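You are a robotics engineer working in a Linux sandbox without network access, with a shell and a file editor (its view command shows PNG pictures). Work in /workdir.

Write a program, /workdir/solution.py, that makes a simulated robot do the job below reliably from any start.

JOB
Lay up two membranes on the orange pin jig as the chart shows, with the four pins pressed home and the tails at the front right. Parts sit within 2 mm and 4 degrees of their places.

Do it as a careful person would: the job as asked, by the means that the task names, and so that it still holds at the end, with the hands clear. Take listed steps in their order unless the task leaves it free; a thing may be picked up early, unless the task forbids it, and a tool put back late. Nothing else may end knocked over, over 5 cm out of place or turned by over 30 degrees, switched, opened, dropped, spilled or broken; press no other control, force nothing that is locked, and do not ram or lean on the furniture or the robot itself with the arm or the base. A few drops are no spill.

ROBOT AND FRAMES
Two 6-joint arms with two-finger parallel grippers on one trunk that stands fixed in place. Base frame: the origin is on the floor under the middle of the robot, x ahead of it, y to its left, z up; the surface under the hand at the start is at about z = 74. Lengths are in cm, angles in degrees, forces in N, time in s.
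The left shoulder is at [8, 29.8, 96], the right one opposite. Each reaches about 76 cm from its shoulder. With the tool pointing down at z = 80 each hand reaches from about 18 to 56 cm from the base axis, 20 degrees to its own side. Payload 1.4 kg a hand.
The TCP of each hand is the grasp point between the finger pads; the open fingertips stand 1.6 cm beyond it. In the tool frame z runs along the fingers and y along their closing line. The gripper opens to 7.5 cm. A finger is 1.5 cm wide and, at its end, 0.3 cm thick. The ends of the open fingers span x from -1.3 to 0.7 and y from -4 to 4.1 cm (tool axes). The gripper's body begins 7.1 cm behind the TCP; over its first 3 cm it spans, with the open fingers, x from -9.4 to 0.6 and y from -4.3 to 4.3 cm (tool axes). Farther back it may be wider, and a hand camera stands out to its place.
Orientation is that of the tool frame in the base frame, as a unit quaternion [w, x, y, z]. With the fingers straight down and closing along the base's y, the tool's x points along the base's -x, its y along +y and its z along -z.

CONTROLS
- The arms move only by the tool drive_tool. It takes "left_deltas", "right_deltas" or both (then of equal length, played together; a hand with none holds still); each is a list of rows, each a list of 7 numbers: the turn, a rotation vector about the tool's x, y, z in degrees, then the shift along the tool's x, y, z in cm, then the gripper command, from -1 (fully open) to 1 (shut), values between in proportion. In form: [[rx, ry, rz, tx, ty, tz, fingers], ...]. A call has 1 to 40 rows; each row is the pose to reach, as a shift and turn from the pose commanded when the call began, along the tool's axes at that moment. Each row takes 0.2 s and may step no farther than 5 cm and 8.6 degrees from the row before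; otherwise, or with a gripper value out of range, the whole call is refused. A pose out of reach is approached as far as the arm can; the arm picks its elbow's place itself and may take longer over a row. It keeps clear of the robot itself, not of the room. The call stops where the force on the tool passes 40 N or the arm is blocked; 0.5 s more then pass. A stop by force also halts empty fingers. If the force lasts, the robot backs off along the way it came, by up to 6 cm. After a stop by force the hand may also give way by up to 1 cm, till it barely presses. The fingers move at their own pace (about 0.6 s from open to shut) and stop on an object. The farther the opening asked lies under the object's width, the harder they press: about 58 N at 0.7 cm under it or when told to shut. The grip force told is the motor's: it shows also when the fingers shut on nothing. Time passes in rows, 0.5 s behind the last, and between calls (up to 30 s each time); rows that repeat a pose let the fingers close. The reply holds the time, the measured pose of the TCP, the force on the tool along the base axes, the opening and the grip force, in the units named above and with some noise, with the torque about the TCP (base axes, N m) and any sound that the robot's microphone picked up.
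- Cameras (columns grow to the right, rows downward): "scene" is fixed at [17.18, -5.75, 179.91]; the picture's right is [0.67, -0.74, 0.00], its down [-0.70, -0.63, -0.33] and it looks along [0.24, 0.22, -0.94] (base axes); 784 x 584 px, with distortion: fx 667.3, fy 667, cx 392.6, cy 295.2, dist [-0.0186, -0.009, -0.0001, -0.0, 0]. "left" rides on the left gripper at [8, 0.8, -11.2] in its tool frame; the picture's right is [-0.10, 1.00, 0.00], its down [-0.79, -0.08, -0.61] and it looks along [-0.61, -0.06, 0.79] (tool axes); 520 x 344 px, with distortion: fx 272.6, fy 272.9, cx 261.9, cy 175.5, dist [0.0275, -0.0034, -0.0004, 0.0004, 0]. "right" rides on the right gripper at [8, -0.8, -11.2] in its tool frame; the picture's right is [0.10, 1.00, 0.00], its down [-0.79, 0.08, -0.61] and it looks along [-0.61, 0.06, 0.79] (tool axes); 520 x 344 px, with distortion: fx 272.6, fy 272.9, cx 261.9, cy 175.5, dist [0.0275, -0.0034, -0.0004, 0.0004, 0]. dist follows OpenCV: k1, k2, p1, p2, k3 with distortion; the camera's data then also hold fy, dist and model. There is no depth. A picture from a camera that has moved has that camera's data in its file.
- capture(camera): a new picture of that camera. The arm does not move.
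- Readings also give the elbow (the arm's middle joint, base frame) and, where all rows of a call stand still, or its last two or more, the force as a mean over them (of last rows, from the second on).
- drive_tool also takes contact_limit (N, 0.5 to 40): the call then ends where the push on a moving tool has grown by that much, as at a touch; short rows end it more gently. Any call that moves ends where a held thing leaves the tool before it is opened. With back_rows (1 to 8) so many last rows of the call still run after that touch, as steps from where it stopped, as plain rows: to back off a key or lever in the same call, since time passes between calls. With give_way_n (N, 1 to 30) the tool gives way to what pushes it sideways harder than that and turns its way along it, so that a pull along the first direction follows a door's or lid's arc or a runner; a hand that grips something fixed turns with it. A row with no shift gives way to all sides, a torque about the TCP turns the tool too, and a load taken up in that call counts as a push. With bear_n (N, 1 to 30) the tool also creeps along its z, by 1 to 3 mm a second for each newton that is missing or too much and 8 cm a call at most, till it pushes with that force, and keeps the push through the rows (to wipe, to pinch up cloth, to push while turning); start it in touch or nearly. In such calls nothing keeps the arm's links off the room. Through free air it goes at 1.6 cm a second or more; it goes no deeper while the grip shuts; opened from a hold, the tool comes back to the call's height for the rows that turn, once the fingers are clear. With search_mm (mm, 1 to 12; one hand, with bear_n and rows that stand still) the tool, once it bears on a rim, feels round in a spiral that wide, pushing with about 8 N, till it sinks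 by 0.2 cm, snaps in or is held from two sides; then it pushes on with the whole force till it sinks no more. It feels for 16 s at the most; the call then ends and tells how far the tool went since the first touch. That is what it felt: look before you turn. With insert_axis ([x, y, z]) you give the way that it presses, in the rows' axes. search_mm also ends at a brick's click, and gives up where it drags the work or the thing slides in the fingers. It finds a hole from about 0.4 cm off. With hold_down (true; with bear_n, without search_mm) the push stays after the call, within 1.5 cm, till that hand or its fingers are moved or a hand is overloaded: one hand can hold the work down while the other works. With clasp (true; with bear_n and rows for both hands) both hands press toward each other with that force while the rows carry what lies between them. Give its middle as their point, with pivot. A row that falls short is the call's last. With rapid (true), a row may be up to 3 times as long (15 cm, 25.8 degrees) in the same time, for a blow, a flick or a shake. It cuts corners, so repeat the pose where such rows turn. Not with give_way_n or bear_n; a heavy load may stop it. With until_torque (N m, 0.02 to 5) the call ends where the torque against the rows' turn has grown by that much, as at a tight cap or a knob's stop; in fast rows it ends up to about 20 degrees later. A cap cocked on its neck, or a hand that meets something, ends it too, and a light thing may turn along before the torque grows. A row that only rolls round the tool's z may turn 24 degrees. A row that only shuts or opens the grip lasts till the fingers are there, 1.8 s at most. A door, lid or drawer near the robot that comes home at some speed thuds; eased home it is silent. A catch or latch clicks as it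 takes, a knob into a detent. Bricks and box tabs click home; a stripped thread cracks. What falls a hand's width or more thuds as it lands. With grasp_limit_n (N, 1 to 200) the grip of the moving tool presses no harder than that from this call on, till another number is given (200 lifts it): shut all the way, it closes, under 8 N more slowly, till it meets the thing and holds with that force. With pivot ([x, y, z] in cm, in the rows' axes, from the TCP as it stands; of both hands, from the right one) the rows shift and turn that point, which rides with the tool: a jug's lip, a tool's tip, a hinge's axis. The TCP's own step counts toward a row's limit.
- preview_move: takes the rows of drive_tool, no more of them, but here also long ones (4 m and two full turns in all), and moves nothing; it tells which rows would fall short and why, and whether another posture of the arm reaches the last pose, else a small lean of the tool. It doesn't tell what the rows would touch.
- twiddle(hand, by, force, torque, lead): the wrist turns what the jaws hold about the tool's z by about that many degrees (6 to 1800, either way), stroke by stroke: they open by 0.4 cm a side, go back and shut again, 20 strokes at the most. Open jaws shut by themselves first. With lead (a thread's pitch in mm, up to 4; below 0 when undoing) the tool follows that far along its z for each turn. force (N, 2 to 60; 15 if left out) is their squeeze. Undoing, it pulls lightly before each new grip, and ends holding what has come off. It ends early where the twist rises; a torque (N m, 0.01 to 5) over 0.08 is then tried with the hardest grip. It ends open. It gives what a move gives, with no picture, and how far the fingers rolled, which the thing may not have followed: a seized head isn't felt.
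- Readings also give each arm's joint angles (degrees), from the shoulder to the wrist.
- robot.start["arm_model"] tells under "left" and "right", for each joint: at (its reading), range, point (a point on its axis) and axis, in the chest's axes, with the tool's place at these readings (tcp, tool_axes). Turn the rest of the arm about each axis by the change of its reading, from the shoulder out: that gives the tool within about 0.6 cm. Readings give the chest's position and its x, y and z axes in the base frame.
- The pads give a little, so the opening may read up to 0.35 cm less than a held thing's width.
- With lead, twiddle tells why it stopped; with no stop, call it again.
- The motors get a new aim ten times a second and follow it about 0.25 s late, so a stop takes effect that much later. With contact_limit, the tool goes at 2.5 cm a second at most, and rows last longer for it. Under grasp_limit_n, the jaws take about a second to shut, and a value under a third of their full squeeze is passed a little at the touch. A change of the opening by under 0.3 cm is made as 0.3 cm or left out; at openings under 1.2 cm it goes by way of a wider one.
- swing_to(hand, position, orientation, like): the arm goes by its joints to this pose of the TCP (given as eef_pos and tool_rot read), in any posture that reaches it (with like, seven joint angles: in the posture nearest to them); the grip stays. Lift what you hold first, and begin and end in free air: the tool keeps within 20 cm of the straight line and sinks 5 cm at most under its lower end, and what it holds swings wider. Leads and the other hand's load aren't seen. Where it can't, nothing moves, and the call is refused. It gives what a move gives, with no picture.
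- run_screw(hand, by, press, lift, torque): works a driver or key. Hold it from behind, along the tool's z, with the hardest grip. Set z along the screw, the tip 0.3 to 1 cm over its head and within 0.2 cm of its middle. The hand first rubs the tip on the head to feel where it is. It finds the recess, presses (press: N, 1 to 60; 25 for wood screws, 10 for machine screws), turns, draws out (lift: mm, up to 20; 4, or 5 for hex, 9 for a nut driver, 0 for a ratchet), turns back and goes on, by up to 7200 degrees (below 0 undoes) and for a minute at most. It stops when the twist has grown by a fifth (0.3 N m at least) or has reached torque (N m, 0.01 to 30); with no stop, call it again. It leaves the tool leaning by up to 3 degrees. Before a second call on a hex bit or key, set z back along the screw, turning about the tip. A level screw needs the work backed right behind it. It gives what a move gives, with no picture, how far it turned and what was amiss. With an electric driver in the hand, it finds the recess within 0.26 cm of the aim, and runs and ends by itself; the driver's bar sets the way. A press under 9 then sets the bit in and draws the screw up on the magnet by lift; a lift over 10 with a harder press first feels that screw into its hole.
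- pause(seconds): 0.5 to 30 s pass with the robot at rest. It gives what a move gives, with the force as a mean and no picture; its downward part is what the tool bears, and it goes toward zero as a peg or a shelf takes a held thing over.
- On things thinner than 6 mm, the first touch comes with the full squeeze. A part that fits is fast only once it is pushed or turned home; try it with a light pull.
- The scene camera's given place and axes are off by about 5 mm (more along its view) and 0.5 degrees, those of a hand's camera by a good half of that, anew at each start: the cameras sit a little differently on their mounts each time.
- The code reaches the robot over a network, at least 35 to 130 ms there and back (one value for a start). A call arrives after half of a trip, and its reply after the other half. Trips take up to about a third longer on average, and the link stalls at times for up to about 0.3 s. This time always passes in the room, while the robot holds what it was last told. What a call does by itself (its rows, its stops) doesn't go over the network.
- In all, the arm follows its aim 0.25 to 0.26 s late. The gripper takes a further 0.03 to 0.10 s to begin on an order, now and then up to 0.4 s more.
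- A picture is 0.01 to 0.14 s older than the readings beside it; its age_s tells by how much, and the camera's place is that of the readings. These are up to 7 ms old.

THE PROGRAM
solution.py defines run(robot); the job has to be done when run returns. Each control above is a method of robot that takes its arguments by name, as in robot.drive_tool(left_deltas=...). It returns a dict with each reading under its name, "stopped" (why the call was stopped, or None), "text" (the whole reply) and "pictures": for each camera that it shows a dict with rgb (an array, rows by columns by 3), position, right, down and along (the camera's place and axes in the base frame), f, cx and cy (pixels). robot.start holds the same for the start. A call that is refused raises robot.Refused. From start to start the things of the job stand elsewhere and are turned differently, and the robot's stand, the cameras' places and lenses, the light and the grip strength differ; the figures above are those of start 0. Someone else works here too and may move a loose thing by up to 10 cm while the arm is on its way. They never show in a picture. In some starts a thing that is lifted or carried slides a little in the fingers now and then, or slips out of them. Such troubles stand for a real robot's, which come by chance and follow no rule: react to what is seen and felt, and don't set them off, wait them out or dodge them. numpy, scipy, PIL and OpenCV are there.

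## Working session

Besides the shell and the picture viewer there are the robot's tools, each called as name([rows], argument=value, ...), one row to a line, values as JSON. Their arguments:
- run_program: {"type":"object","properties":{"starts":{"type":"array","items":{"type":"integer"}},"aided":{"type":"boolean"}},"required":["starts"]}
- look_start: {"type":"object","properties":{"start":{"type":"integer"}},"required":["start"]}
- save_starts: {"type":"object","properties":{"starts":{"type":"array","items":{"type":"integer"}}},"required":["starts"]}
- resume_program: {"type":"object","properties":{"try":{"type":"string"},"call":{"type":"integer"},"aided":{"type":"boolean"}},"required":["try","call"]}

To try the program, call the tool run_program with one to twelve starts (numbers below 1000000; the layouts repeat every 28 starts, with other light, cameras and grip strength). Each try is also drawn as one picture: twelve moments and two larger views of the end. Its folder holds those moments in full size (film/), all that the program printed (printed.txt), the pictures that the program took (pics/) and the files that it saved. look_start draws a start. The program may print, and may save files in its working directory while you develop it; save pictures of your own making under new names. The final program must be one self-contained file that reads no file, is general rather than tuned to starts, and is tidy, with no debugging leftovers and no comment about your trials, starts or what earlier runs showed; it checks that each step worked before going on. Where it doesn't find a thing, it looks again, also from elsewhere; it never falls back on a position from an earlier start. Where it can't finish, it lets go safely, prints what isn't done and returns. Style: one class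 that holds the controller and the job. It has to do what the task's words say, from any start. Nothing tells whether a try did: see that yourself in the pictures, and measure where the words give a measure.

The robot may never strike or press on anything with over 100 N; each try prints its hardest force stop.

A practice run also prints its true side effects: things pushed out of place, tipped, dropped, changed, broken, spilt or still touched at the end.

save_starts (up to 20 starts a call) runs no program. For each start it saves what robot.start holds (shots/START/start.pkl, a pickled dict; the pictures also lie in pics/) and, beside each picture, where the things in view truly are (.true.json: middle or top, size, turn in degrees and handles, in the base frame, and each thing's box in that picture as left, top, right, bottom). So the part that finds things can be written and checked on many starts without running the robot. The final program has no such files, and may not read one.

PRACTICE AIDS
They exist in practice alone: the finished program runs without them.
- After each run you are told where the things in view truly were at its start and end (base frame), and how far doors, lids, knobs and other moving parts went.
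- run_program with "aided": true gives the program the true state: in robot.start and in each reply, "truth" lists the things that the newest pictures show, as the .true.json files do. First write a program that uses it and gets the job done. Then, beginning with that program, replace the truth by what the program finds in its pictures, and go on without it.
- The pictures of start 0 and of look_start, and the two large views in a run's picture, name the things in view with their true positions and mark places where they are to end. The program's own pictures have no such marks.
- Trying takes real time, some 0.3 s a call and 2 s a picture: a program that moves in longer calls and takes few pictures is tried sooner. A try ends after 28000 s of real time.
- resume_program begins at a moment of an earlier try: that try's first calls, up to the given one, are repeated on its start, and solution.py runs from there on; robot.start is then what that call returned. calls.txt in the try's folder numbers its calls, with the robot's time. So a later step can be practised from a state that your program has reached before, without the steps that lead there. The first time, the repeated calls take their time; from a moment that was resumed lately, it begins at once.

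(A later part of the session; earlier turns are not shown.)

View /workdir/pics/m0.png

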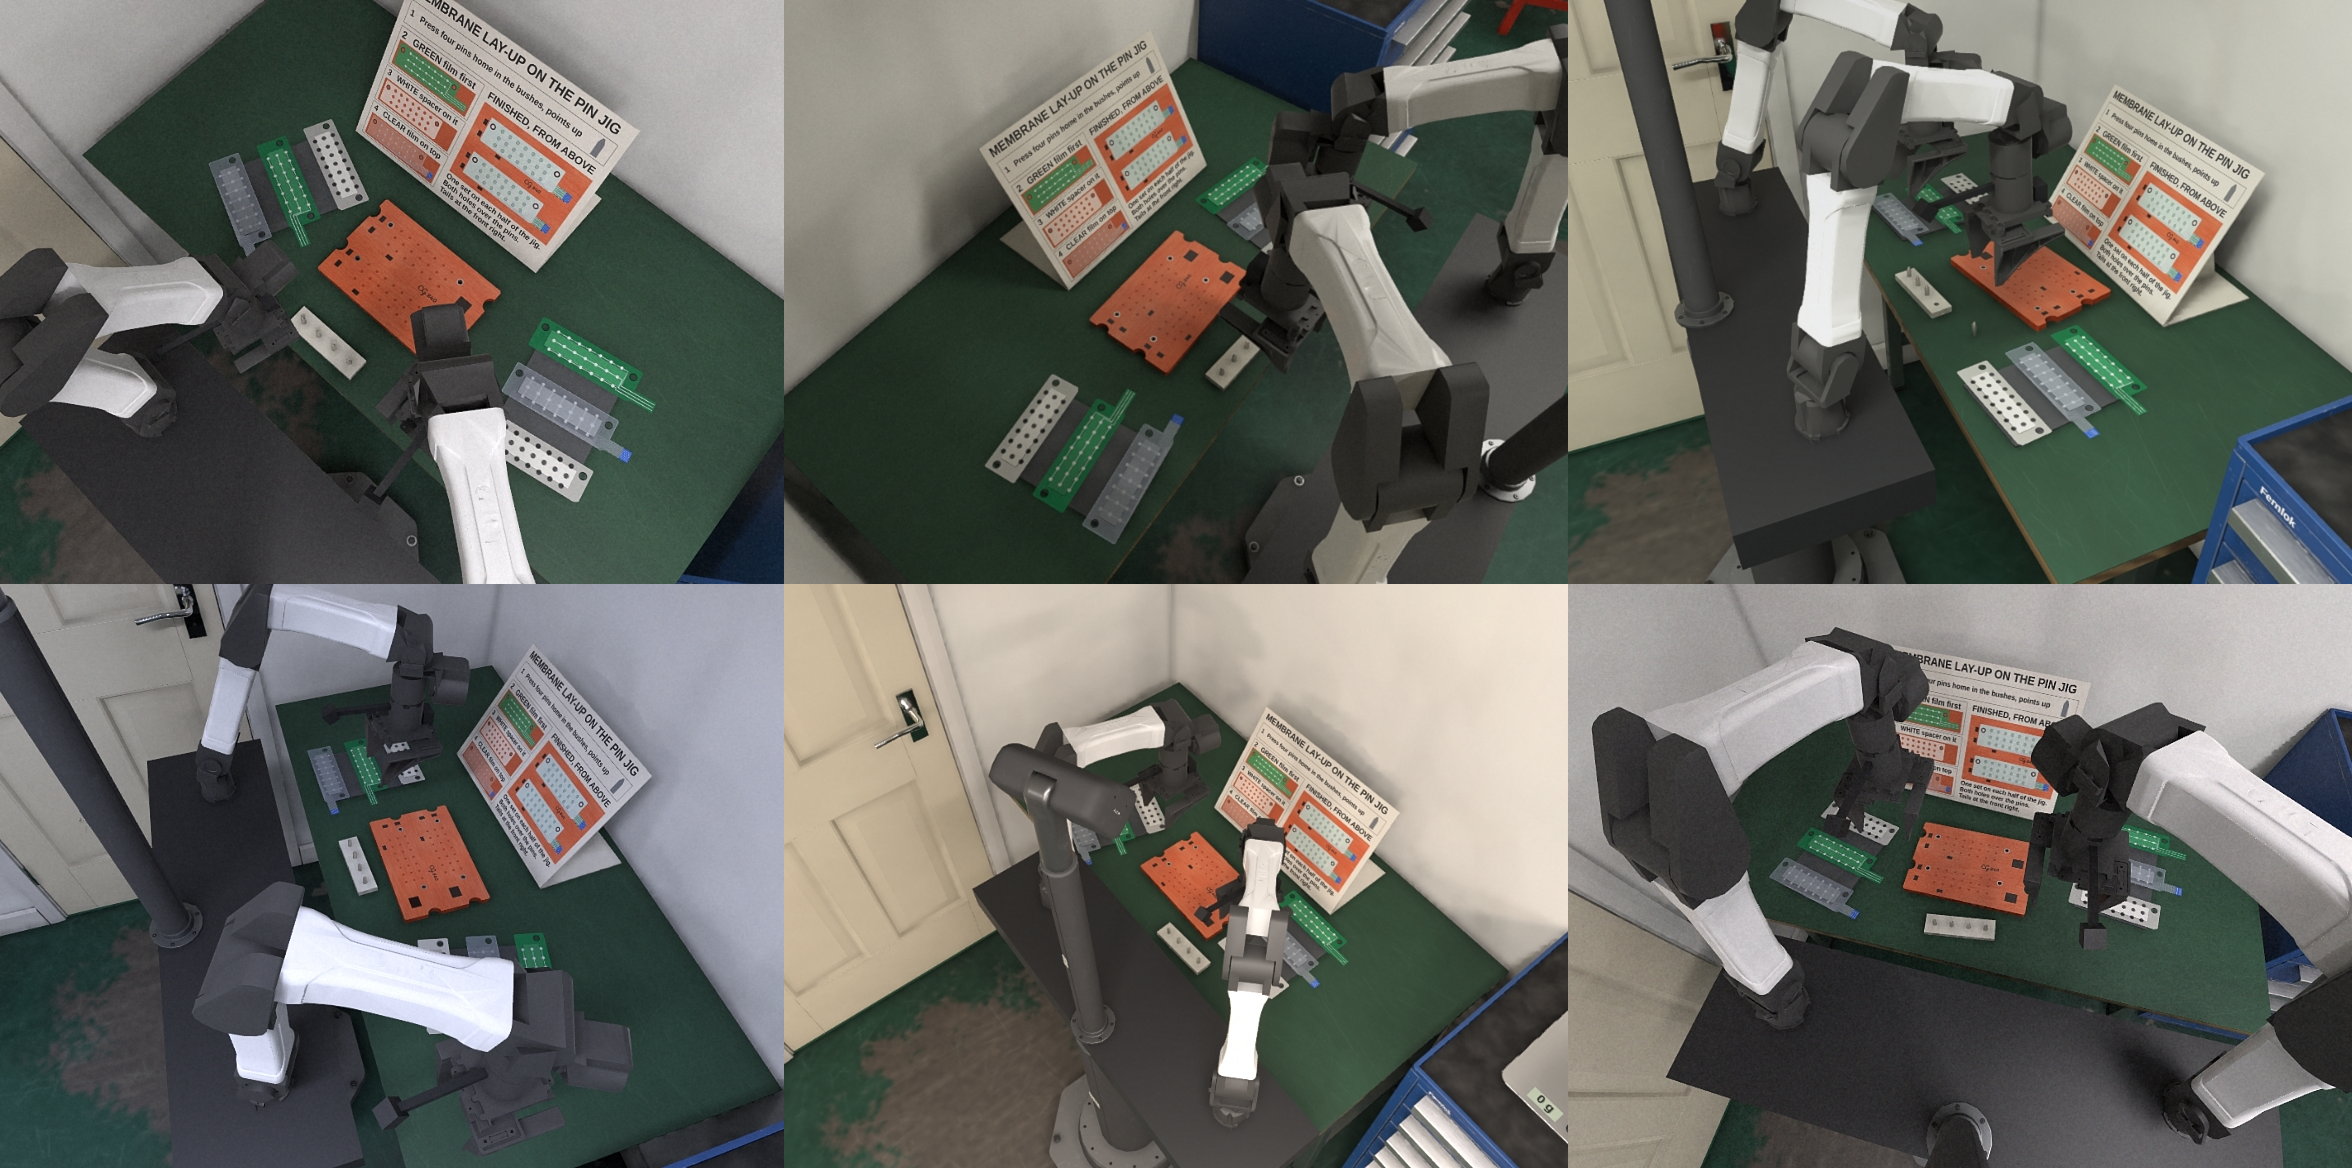

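View /workdir/pics/m6.png

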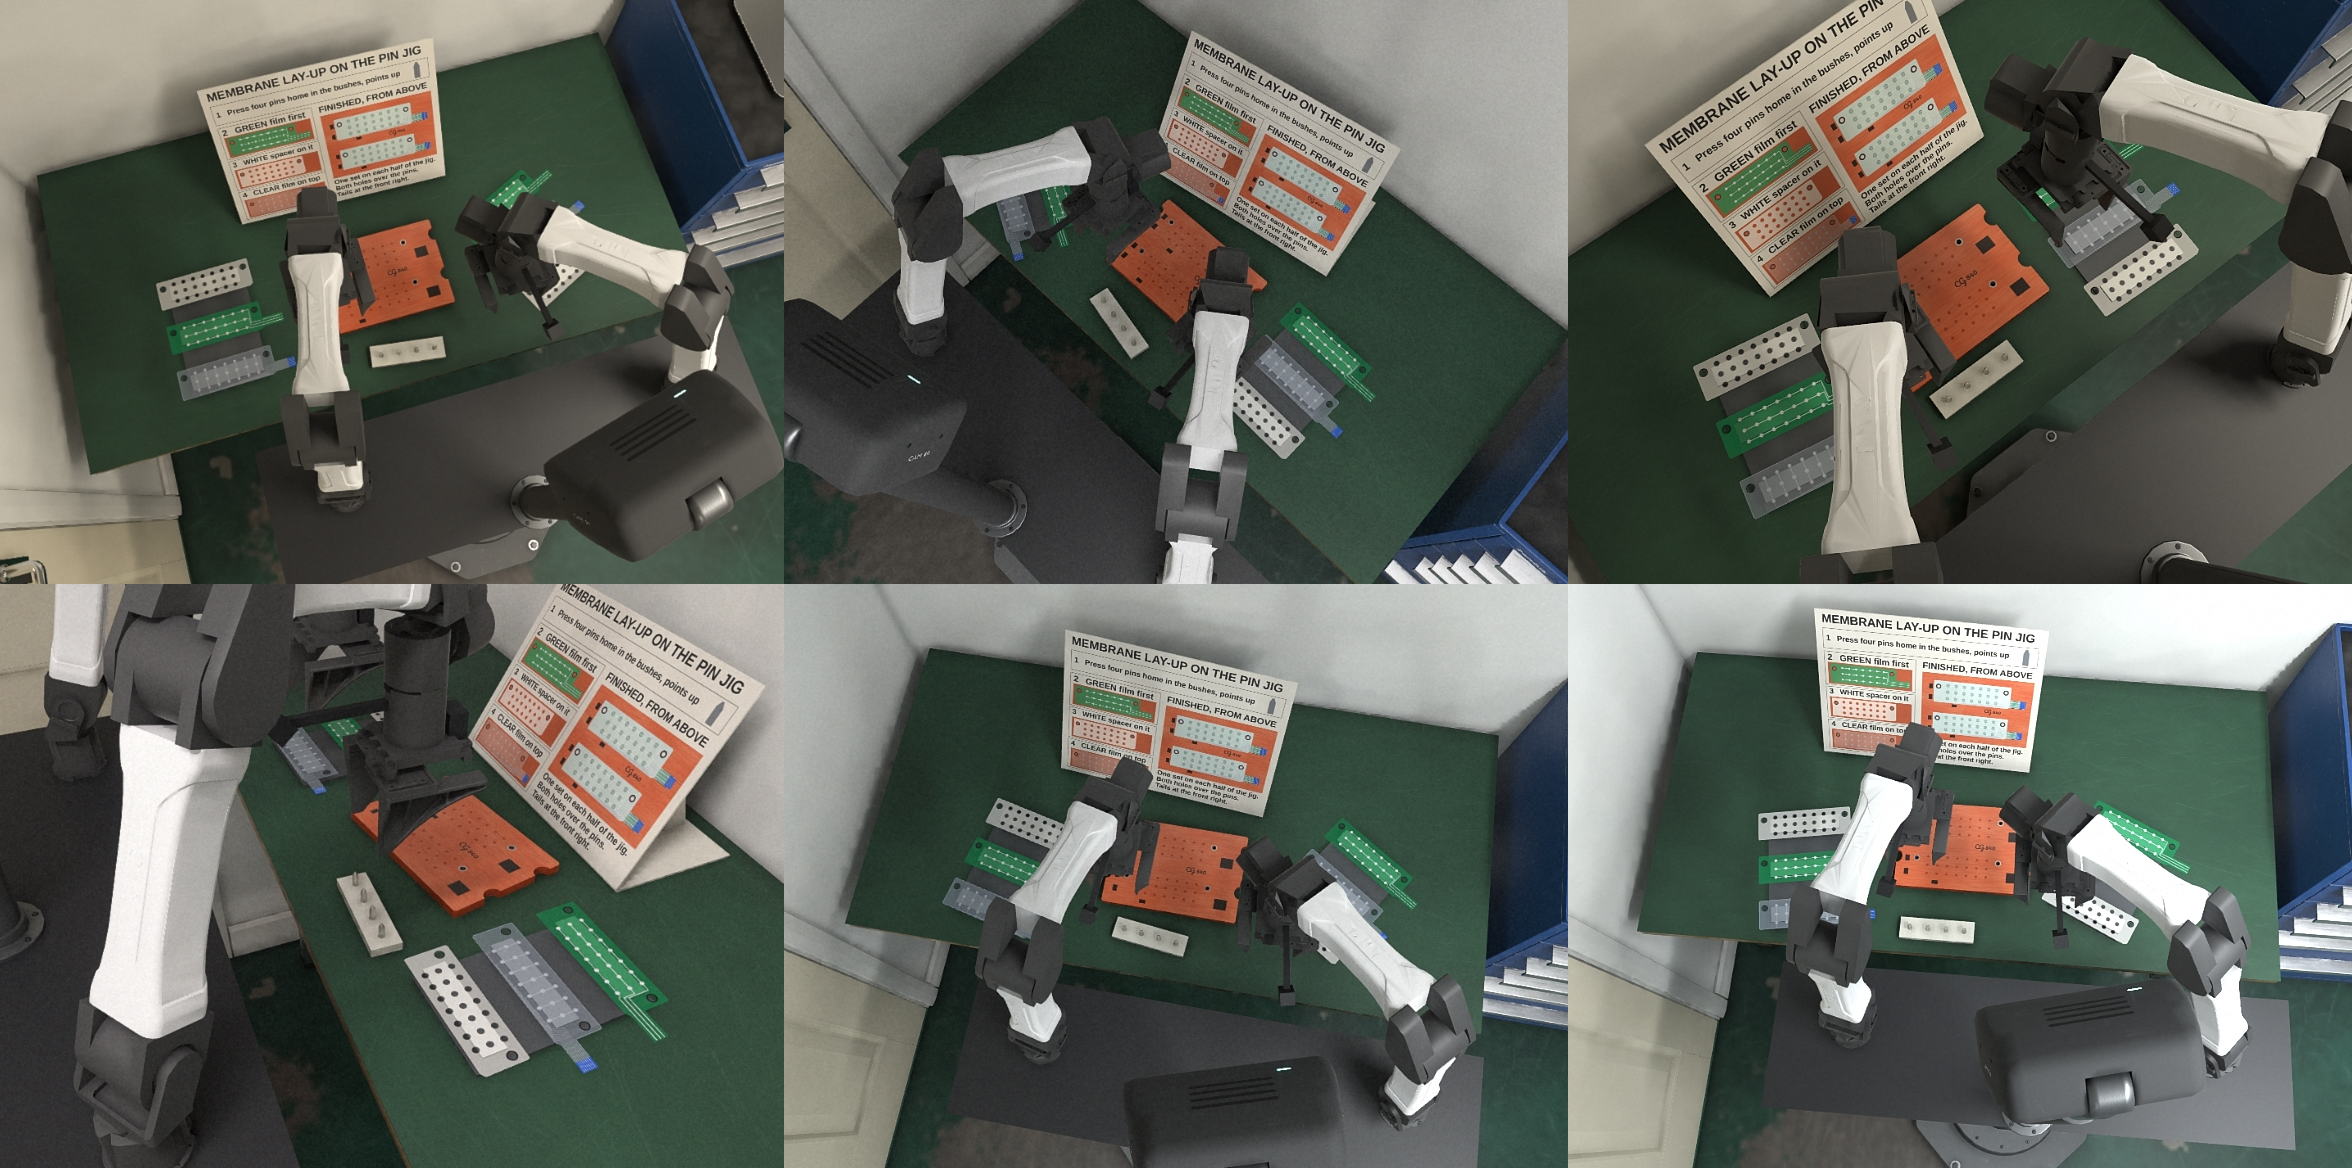

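```bash
cd /workdir; cat > sum.py <<'E'
import json,pickle
for s in range(28):
    T={}
    for c in ['scene','left','right']:
        for t in json.load(open(f'shots/{s}/pics/000_{c}.true.json'))['things']:
            T[(t['name'],tuple(t.get('centre',t.get('top',[]))))]=t
    T=list(T.values())
    d=pickle.load(open(f'shots/{s}/start.pkl','rb'))
    print('---',s,d['left_eef_pos'],d['right_eef_pos'],d['pictures']['scene']['position'],d['pictures']['scene']['f'])
    out=[]
    for t in T:
        if t['name'] in('pin jig','film rest','pin block','lay-up chart'): out.append(f"{t['name'][:9]} {t['centre'][0]},{t['centre'][1]} y{t.get('yaw')}")
        elif t['name']=='register pin':
            if t['centre'][2]!=75.7 or t.get('tilt'): out.append('PIN'+str(t['centre'])+str(t.get('tilt')))
        elif 'film' in t['name']: 
            if t['centre'][2]!=76.0: out.append(str(t))
        else: out.append(t['name'])
    print('; '.join(out), sum(t['name']=='register pin' for t in T), sum(t['name'].endswith('film') for t in T))
E
python3 sum.py; cat shots/2/pics/000_scene.true.json
```

```text
--- 0 [22.04, 31.2, 81.22] [27.29, -1.8, 95.66] [ 17.18  -5.75 179.91] 667.3
pin jig 48.5,19.0 y-90.0; pin block 31.4,21.8 y-90.0; film rest 47.9,46.9 y-115.0; film rest 48.3,-12.9 y-80.0 4 6
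--- 1 [25.93, 8.82, 100.56] [30.69, -13.2, 95.63] [ 15.95  47.87 168.69] 610.6
pin jig 53.5,-1.0 y-90.0; pin block 36.8,1.3 y-95.0; film rest 50.6,-29.0 y-99.0; film rest 46.8,31.3 y-82.0 4 6
--- 2 [31.94, 9.9, 95.72] [34.36, -19.21, 95.76] [  -4.88 -100.91  156.82] 767.1
pin jig 52.9,2.2 y103.0; PIN[36.8, -9.1, 75.5]0; pin block 32.9,5.4 y-82.0; film rest 42.3,-25.9 y-83.0; film rest 46.2,32.5 y-83.0 4 6
--- 3 [35.82, 16.61, 95.67] [27.92, -43.68, 98.07] [ 16.59 -56.35 166.42] 553.5
pin jig 43.5,9.0 y-90.0; pin block 29.4,11.9 y-87.0; film rest 38.4,38.8 y-89.0; film rest 44.9,-20.7 y-103.0; lay-up ch 71.7,17.2 y-87.0; digital scale 4 6
--- 4 [30.53, 25.22, 101.53] [27.14, -3.18, 95.67] [-29.86 -59.85 226.39] 767.1
pin jig 38.5,19.0 y-90.0; pin block 24.1,7.5 y-87.0; film rest 42.4,-5.7 y-90.0; film rest 33.5,48.5 y-107.0; lay-up ch 66.3,14.9 y-89.0 4 6
--- 5 [33.24, 21.27, 98.64] [26.28, -7.31, 100.14] [  1.88   1.57 148.47] 390.1
pin jig 43.5,9.0 y-90.0; pin block 29.3,8.2 y-82.0; film rest 39.5,38.6 y-104.0; film rest 50.0,-22.4 y-97.0; lay-up ch 70.0,14.4 y-94.0 4 6
--- 6 [31.56, 23.71, 100.63] [26.99, -4.81, 95.62] [  1.44  23.92 218.42] 767.1
pin jig 43.5,14.0 y-90.0; pin block 27.8,12.6 y-98.0; film rest 42.6,-17.0 y-64.0; film rest 42.2,46.4 y-89.0; lay-up ch 70.8,15.6 y-91.0 4 6
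--- 7 [35.54, 17.49, 95.63] [32.0, -9.67, 95.68] [  7.11 -27.78 210.75] 767.1
pin jig 48.5,9.0 y-90.0; pin block 32.3,11.1 y-102.0; film rest 45.9,-19.4 y-92.0; film rest 43.4,39.8 y-118.0; lay-up ch 72.6,11.0 y-82.0 4 6
--- 8 [30.88, 12.67, 95.64] [35.83, -16.62, 95.65] [ 16.89  15.54 180.04] 736.9
pin jig 43.5,-1.0 y-90.0; pin block 30.7,2.9 y-91.0; film rest 37.7,-27.1 y-93.0; film rest 43.5,27.9 y-101.0; lay-up ch 69.9,-0.6 y-88.0 4 6
--- 9 [34.14, 19.97, 95.73] [32.44, -8.24, 95.74] [ 11.31 -66.26 139.76] 767.1
pin jig 51.5,10.2 y-80.0; pin block 35.4,0.3 y-92.0; film rest 48.0,-18.5 y-87.0; film rest 47.4,39.6 y-86.0; lay-up ch 76.1,13.5 y-89.0 4 6
--- 10 [32.63, 22.35, 95.6] [26.76, -5.5, 95.65] [ -1.09   5.24 216.67] 767.1
pin jig 43.5,14.0 y-90.0; pin block 29.4,16.4 y-96.0; film rest 44.5,-17.5 y-124.0; film rest 38.2,45.2 y-103.0; lay-up ch 68.7,18.9 y-95.0 4 6
--- 11 [32.58, 22.47, 98.89] [27.32, -0.89, 95.66] [ -7.84  10.55 215.02] 767.1
pin jig 43.5,14.0 y-90.0; pin block 26.6,17.9 y-90.0; film rest 40.6,-14.6 y-116.0; film rest 36.8,44.2 y-81.0; lay-up ch 71.2,22.9 y-92.0 4 6
--- 12 [30.82, 13.12, 99.3] [34.09, -19.91, 95.63] [ 15.51  20.85 180.93] 699.3
pin jig 48.5,4.0 y-90.0; film rest 43.6,-26.7 y-100.0; pin block 31.2,2.0 y-94.0; film rest 41.8,32.7 y-91.0; lay-up ch 71.3,14.8 y-87.0 4 6
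--- 13 [26.1, 45.85, 100.73] [31.22, -11.88, 95.67] [  -5.95 -103.16  156.67] 767.1
pin jig 48.5,4.0 y-90.0; pin block 33.5,6.4 y-82.0; film rest 43.7,-27.7 y-71.0; door lever; film rest 47.2,36.9 y-75.0 4 6
--- 14 [28.26, 33.23, 98.75] [27.37, -2.53, 95.61] [ 10.93  -9.88 176.7 ] 749.1
pin jig 43.5,19.0 y-90.0; pin block 30.0,24.1 y-98.0; film rest 44.5,-8.2 y-102.0; film rest 43.9,47.9 y-123.0 4 6
--- 15 [31.18, 11.92, 95.65] [25.01, -47.37, 100.35] [  3.48   9.85 187.21] 767.1
pin jig 48.5,4.0 y-90.0; pin block 32.4,-4.5 y-101.0; film rest 53.7,35.4 y-85.0; film rest 48.1,-24.5 y-71.0 4 6
--- 16 [28.43, 17.45, 99.87] [32.32, -8.41, 95.68] [  9.24  24.78 179.5 ] 662.7
pin jig 38.5,9.0 y-90.0; film rest 32.6,-17.9 y-71.0; pin block 22.7,9.6 y-85.0; film rest 31.1,38.1 y-96.0; lay-up ch 60.8,15.3 y-90.0 4 6
--- 17 [29.21, 16.08, 99.77] [30.72, -12.82, 99.04] [  -4.28 -122.59  192.11] 767.1
pin jig 48.5,4.0 y-90.0; pin block 31.8,5.6 y-87.0; film rest 41.7,-19.6 y-91.0; film rest 48.1,34.4 y-86.0 4 6
--- 18 [34.03, 25.56, 95.64] [32.4, -8.16, 95.66] [  9.13  26.31 184.72] 698.6
pin jig 43.5,14.0 y-90.0; pin block 29.4,13.9 y-102.0; film rest 46.0,-13.0 y-102.0; film rest 42.5,45.9 y-74.0; lay-up ch 70.5,21.7 y-90.0 4 6
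--- 19 [33.72, 20.48, 95.65] [26.97, -5.07, 99.37] [ 18.36   6.05 188.03] 686.7
pin jig 48.5,9.0 y-90.0; pin block 33.1,13.6 y-84.0; film rest 49.6,41.7 y-80.0; film rest 50.1,-21.8 y-91.0; lay-up ch 75.9,9.2 y-92.0 4 6
--- 20 [33.91, 20.48, 95.74] [31.62, -11.02, 95.72] [-29.03 -51.85 189.11] 767.1
pin jig 46.9,6.0 y-76.0; pin block 28.8,11.9 y-104.0; film rest 44.4,-24.0 y-76.0; film rest 44.8,36.4 y-100.0; lay-up ch 72.3,2.2 y-91.0 4 6
--- 21 [32.34, 22.56, 95.63] [28.97, -41.16, 97.67] [-14.06 -31.66 167.98] 767.1
pin jig 53.5,19.0 y-90.0; pin block 38.4,10.3 y-86.0; film rest 52.0,52.2 y-73.0 4 6
--- 22 [26.79, 44.99, 98.9] [31.23, -11.7, 95.66] [ 25.45  57.7  167.08] 553.4
pin jig 48.5,4.0 y-90.0; pin block 33.1,0.1 y-73.0; film rest 47.8,-26.8 y-121.0; film rest 50.3,34.1 y-114.0 4 6
--- 23 [32.69, 22.41, 97.78] [29.68, -39.99, 95.47] [ 11.64 -54.64 161.16] 614.6
pin jig 48.5,19.0 y-90.0; pin block 34.6,11.6 y-98.0; film rest 45.8,-10.1 y-74.0; film rest 47.1,51.3 y-106.0; lay-up ch 73.7,10.9 y-86.0 4 6
--- 24 [29.93, 14.67, 100.95] [31.12, -12.13, 95.74] [ -8.84  24.92 211.57] 767.1
pin jig 45.8,7.0 y-90.0; pin block 31.2,3.0 y-85.0; film rest 45.5,-22.7 y-114.0; film rest 40.0,35.9 y-88.0; lay-up ch 68.8,13.6 y-83.0 4 6
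--- 25 [31.48, 11.14, 95.75] [30.19, -14.25, 97.87] [  4.6   -6.24 213.23] 767.1
pin jig 47.1,5.0 y92.0; PIN[34.0, 9.5, 75.5]0; pin block 33.3,-1.3 y-86.0; film rest 44.6,-21.1 y-82.0; film rest 43.7,35.6 y-89.0 4 6
--- 26 [37.89, 20.79, 95.65] [30.83, -13.15, 98.88] [ 11.21 -74.72 141.21] 766.0
pin jig 38.5,9.0 y-90.0; film rest 41.8,-21.5 y-96.0; film rest 39.7,39.5 y-74.0; pin block 23.6,4.6 y-88.0; lay-up ch 66.5,10.0 y-91.0 4 6
--- 27 [33.94, 20.44, 95.63] [28.32, -43.05, 95.57] [-13.44 -67.29 190.23] 767.1
pin jig 48.5,14.0 y-90.0; pin block 33.3,7.2 y-107.0; film rest 47.2,44.1 y-126.0; film rest 50.1,-17.0 y-81.0; lay-up ch 74.2,17.2 y-89.0 4 6
{"time_s": 0.0, "things": [{"name": "pin jig", "centre": [52.9, 2.2, 74.6], "size": [26.0, 17.6, 1.2], "yaw": 103.0, "tilt": 0, "foot_top_z": [74.0, 75.2], "box": [383, 241, 542, 331]}, {"name": "clear keypad film", "centre": [37.5, 29.6, 76.0], "size": [21.8, 5.6, 0.1], "yaw": -83.0, "tilt": 0, "foot_top_z": [76.0, 76.1], "box": [306, 193, 361, 246]}, {"name": "green keypad film", "centre": [46.4, 30.6, 76.0], "size": [21.8, 5.6, 0.1], "yaw": -83.0, "tilt": 0, "foot_top_z": [76.0, 76.1], "box": [338, 183, 395, 234]}, {"name": "white spacer film", "centre": [55.2, 33.6, 76.0], "size": [18.0, 5.6, 0.1], "yaw": -83.0, "tilt": 0, "foot_top_z": [76.0, 76.1], "box": [373, 173, 419, 204]}, {"name": "white spacer film", "centre": [33.4, -27.0, 76.0], "size": [18.0, 5.6, 0.1], "yaw": -83.0, "tilt": 0, "foot_top_z": [76.0, 76.1], "box": [389, 361, 484, 445]}, {"name": "clear keypad film", "centre": [42.6, -27.8, 76.0], "size": [21.8, 5.6, 0.1], "yaw": -83.0, "tilt": 0, "foot_top_z": [76.0, 76.1], "box": [438, 342, 533, 439]}, {"name": "green keypad film", "centre": [51.5, -26.7, 76.0], "size": [21.8, 5.6, 0.1], "yaw": -83.0, "tilt":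 0, "foot_top_z": [76.0, 76.1], "box": [483, 325, 579, 415]}, {"name": "register pin", "centre": [32.2, 10.4, 75.7], "size": [0.8, 0.8, 3.0], "yaw": -82.0, "tilt": 0, "foot_top_z": [74.2, 77.2], "box": [338, 266, 343, 277]}, {"name": "register pin", "centre": [32.7, 7.1, 75.7], "size": [0.8, 0.8, 3.0], "yaw": -82.0, "tilt": 0, "foot_top_z": [74.2, 77.2], "box": [347, 276, 352, 286]}, {"name": "register pin", "centre": [33.2, 3.7, 75.7], "size": [0.8, 0.8, 3.0], "yaw": -82.0, "tilt": 0, "foot_top_z": [74.2, 77.2], "box": [356, 285, 361, 296]}, {"name": "register pin", "centre": [36.8, -9.1, 75.5], "size": [0.8, 0.8, 3.0], "yaw": -173.0, "tilt": 0, "foot_top_z": [74.0, 77.0], "box": [404, 321, 409, 337]}, {"name": "pin block", "centre": [32.9, 5.4, 74.6], "size": [14.0, 4.0, 1.2], "yaw": -82.0, "tilt": 0, "foot_top_z": [74.0, 75.2], "box": [327, 268, 384, 318]}, {"name": "film rest", "centre": [42.3, -25.9, 75.0], "size": [15.0, 23.0, 2.0], "yaw": -83.0, "tilt": 0, "foot_top_z": [74.0, 76.0], "box": [395, 335, 570, 448]}, {"name": "film rest", "centre": [46.2, 32.5, 75.0], "size": [15.0, 23.0, 2.0], "yaw": -83.0, "tilt": 0, "foot_top_z": [74.0, 76.0], "box": [304, 179, 414, 242]}]}
```

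View /workdir/pics/m12.png

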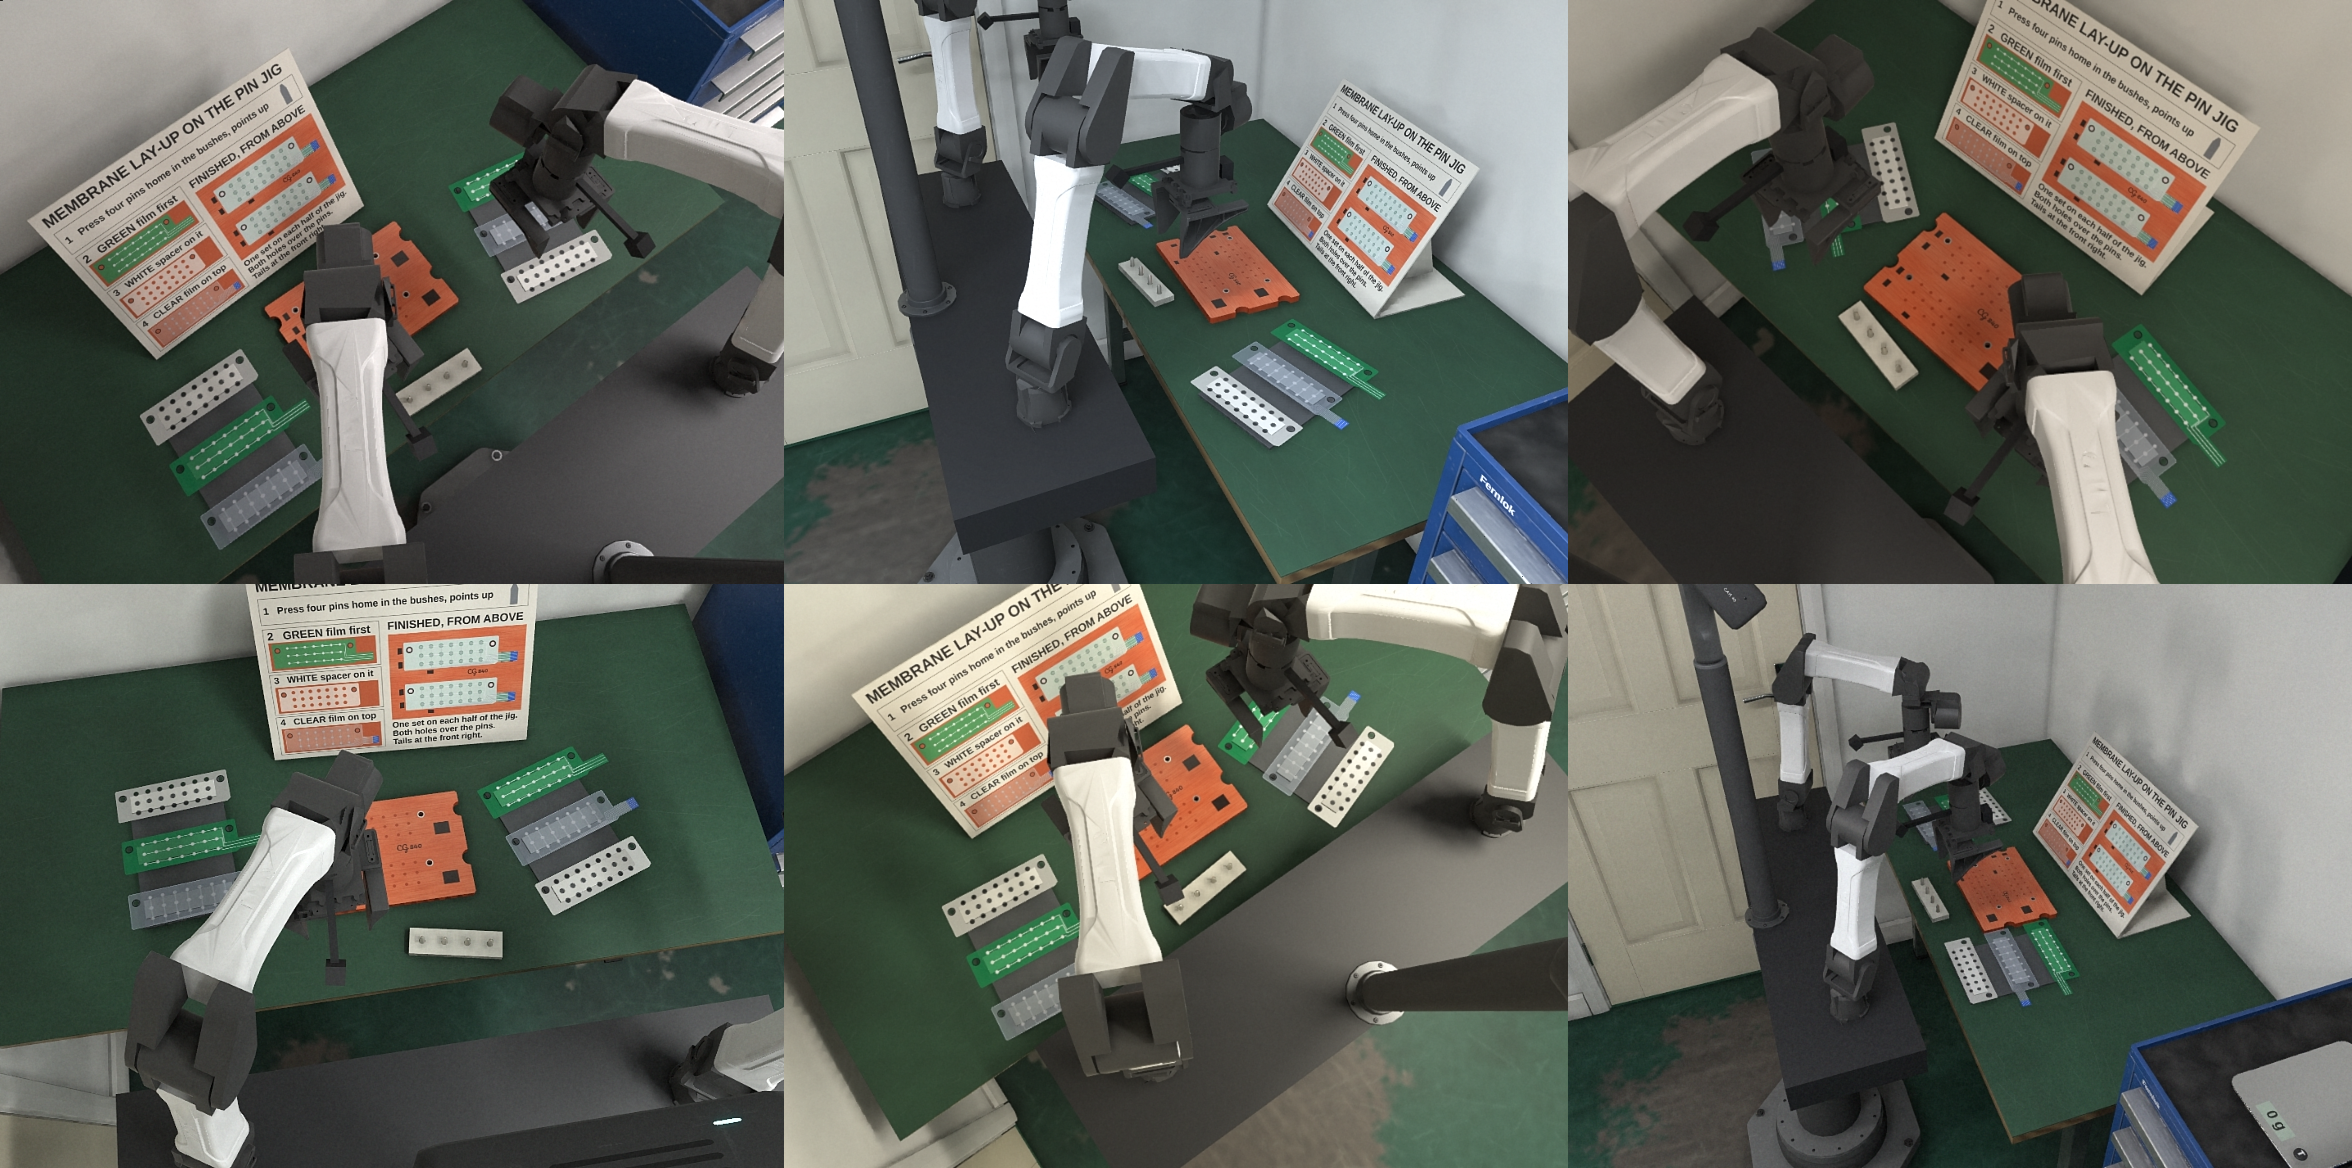

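View /workdir/pics/m18.png

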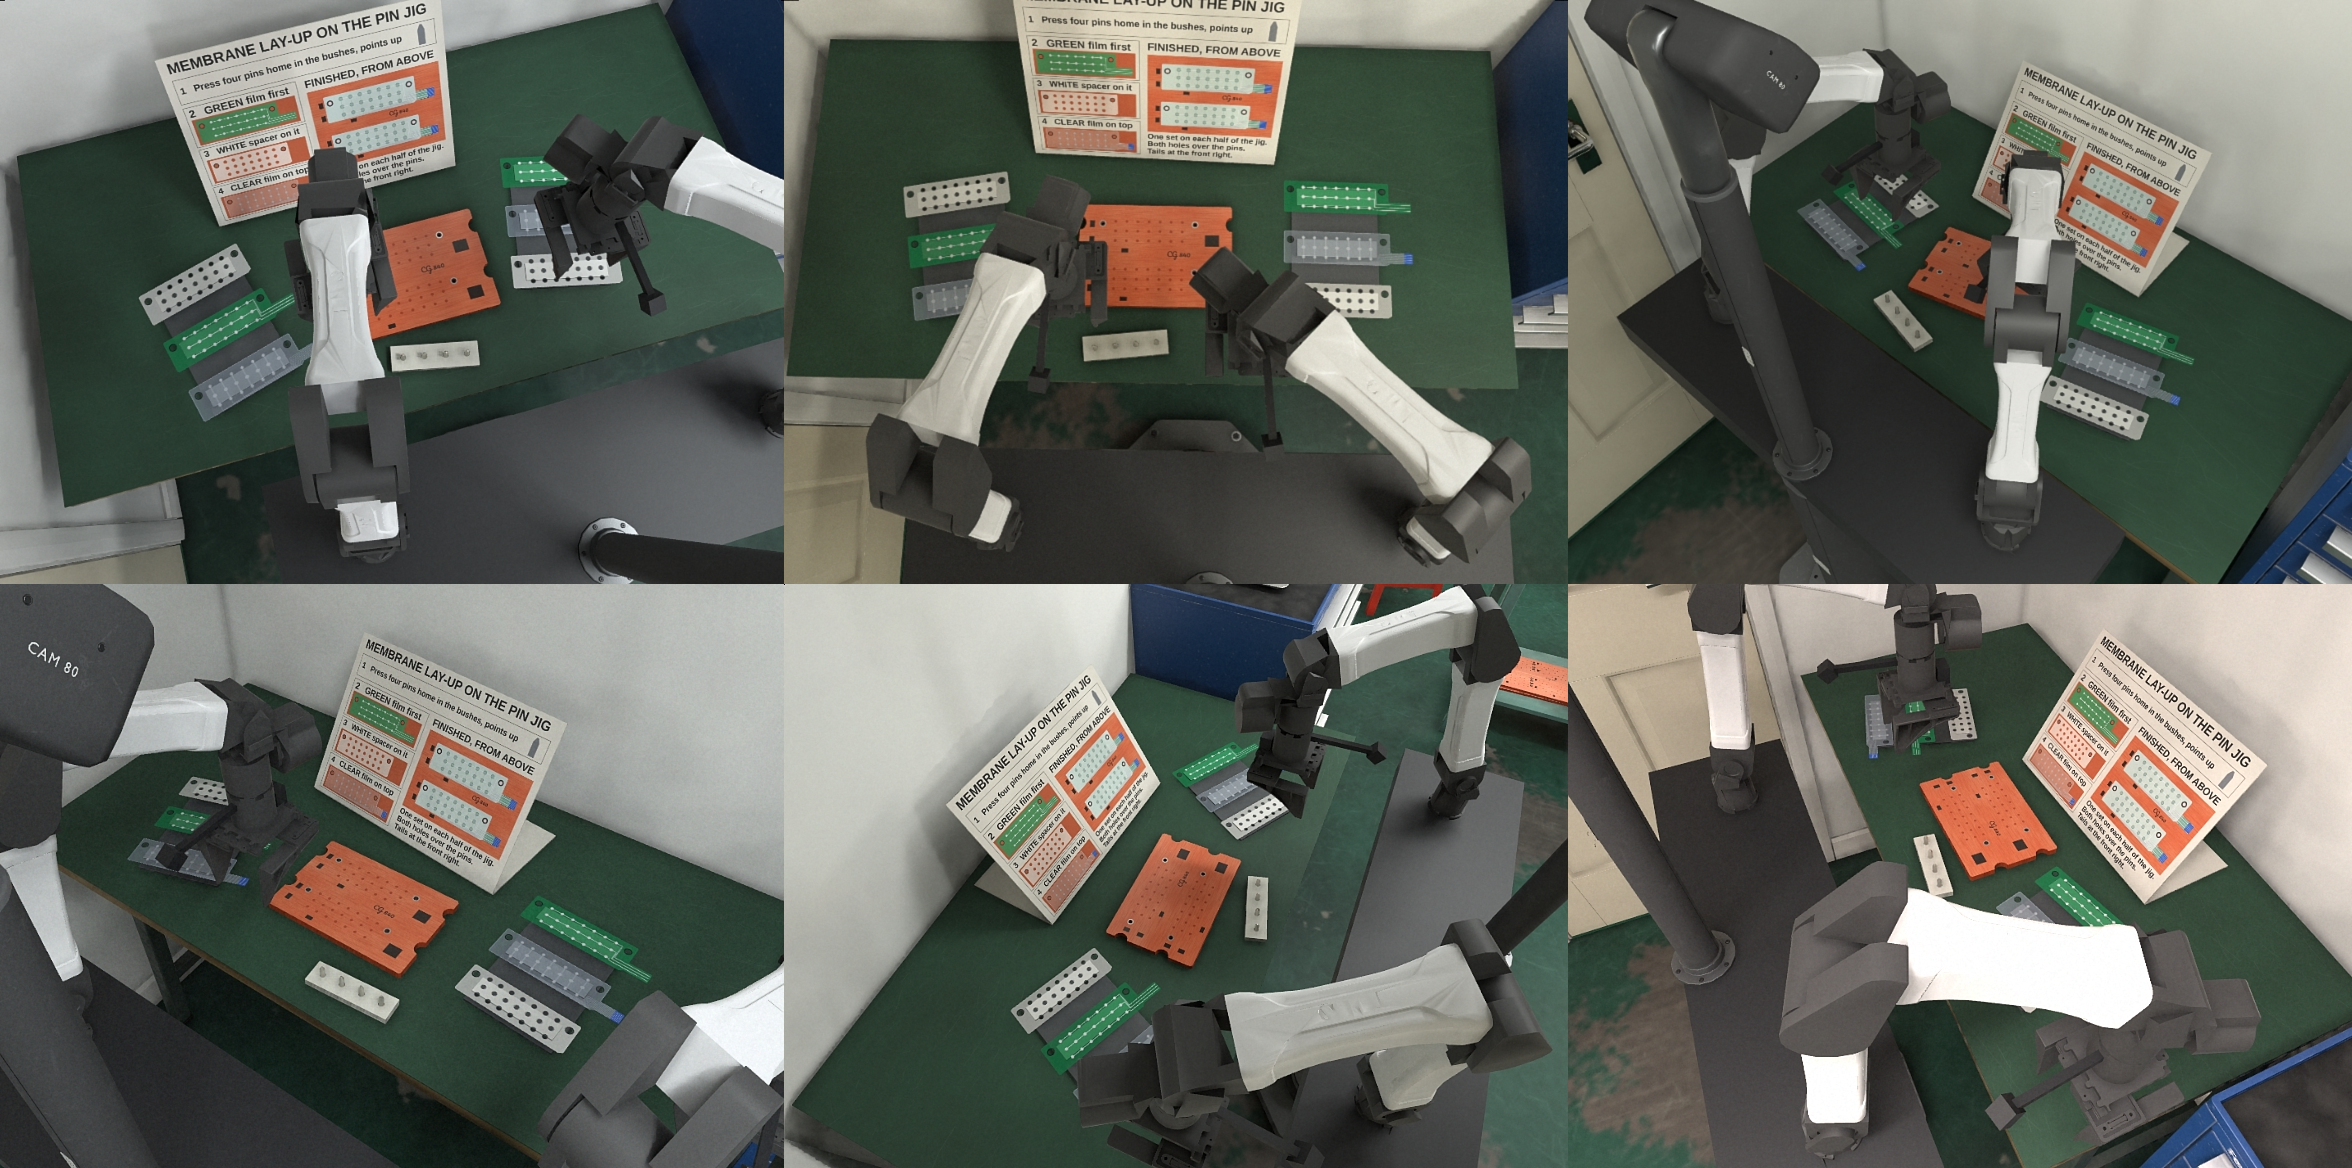

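View /workdir/pics/m24.png

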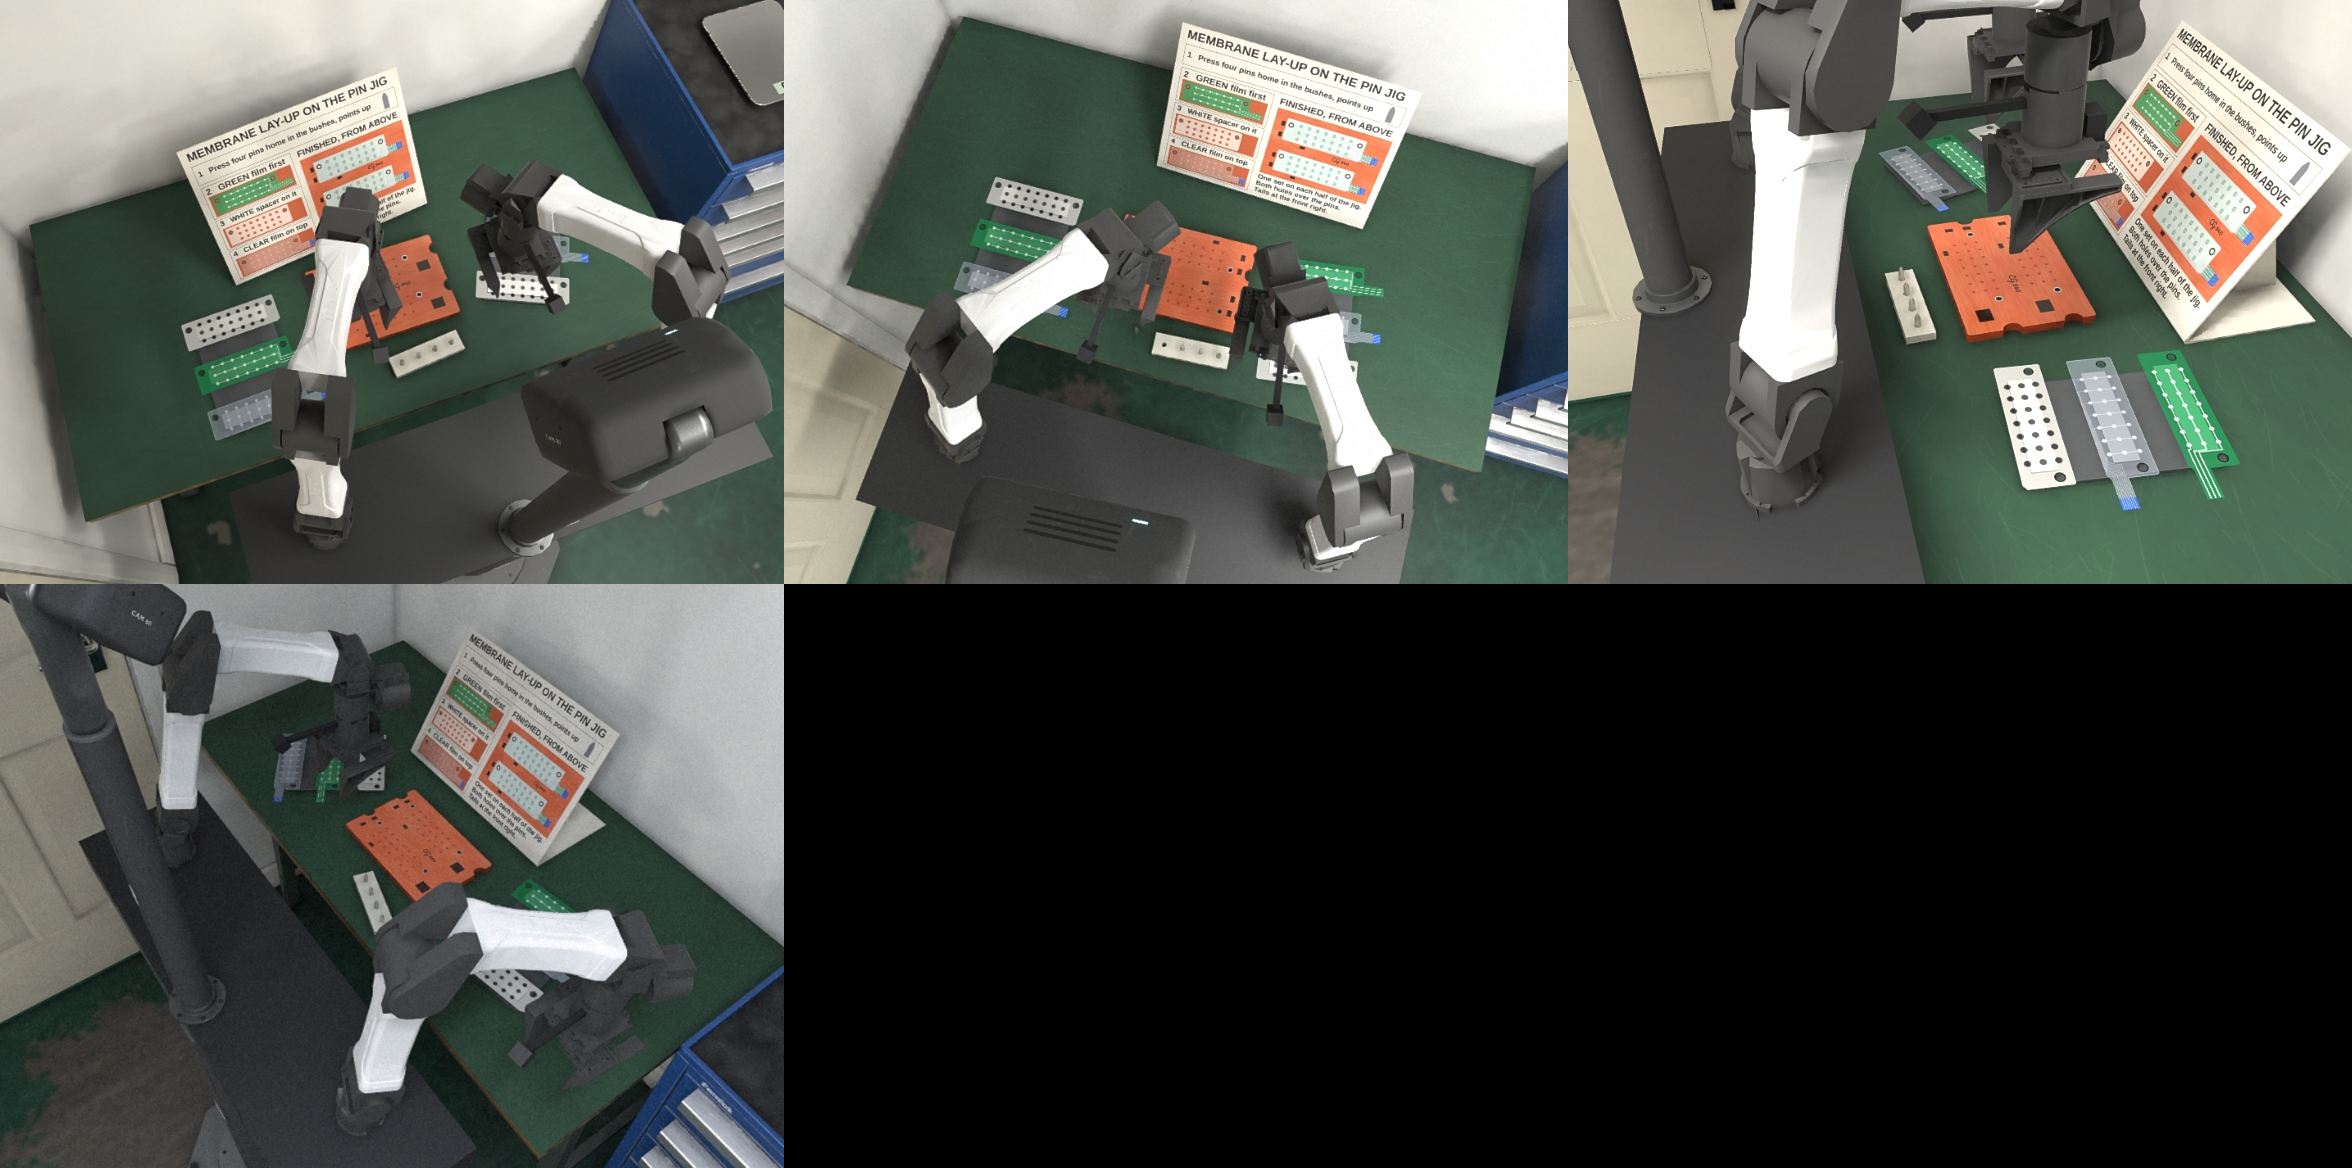

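look_start(start=2)

```text
t: 0.0
left_eef_pos: [31.94, 9.9, 95.72]
left_tool_rot: [0.002, 0.003, 1.0, -0.001]
left_force: [-0.6, -0.2, 0.0]
left_wrist_torque: [0.04, 0.01, -0.03]
left_width: 7.5
left_gripper_force: 0.1
left_joint angles: [33.6, 20.2, 0.0, 85.8, 73.8, 90.0, 33.2]
left_elbow: [15.3, 23.89, 120.8]
right_eef_pos: [34.36, -19.21, 95.76]
right_tool_rot: [-0.003, -0.002, 1.0, 0.002]
right_force: [-0.2, -0.1, -0.9]
right_wrist_torque: [0.01, -0.02, 0.02]
right_width: 7.5
right_gripper_force: 0.1
right_joint angles: [18.2, 16.4, 0.0, 90.9, 73.0, 89.7, 17.9]
right_elbow: [14.99, -27.08, 121.31]
chest position: [-0.01, -0.02, 96.0]
chest axes: [[1.0, -0.0004, 0.0], [0.0004, 1.0, 0.0], [0.0, 0.0, 1.0]]
pictures: runs/003_start2/pics/000_scene.png, runs/003_start2/pics/000_right.png, runs/003_start2/pics/000_left.png
```

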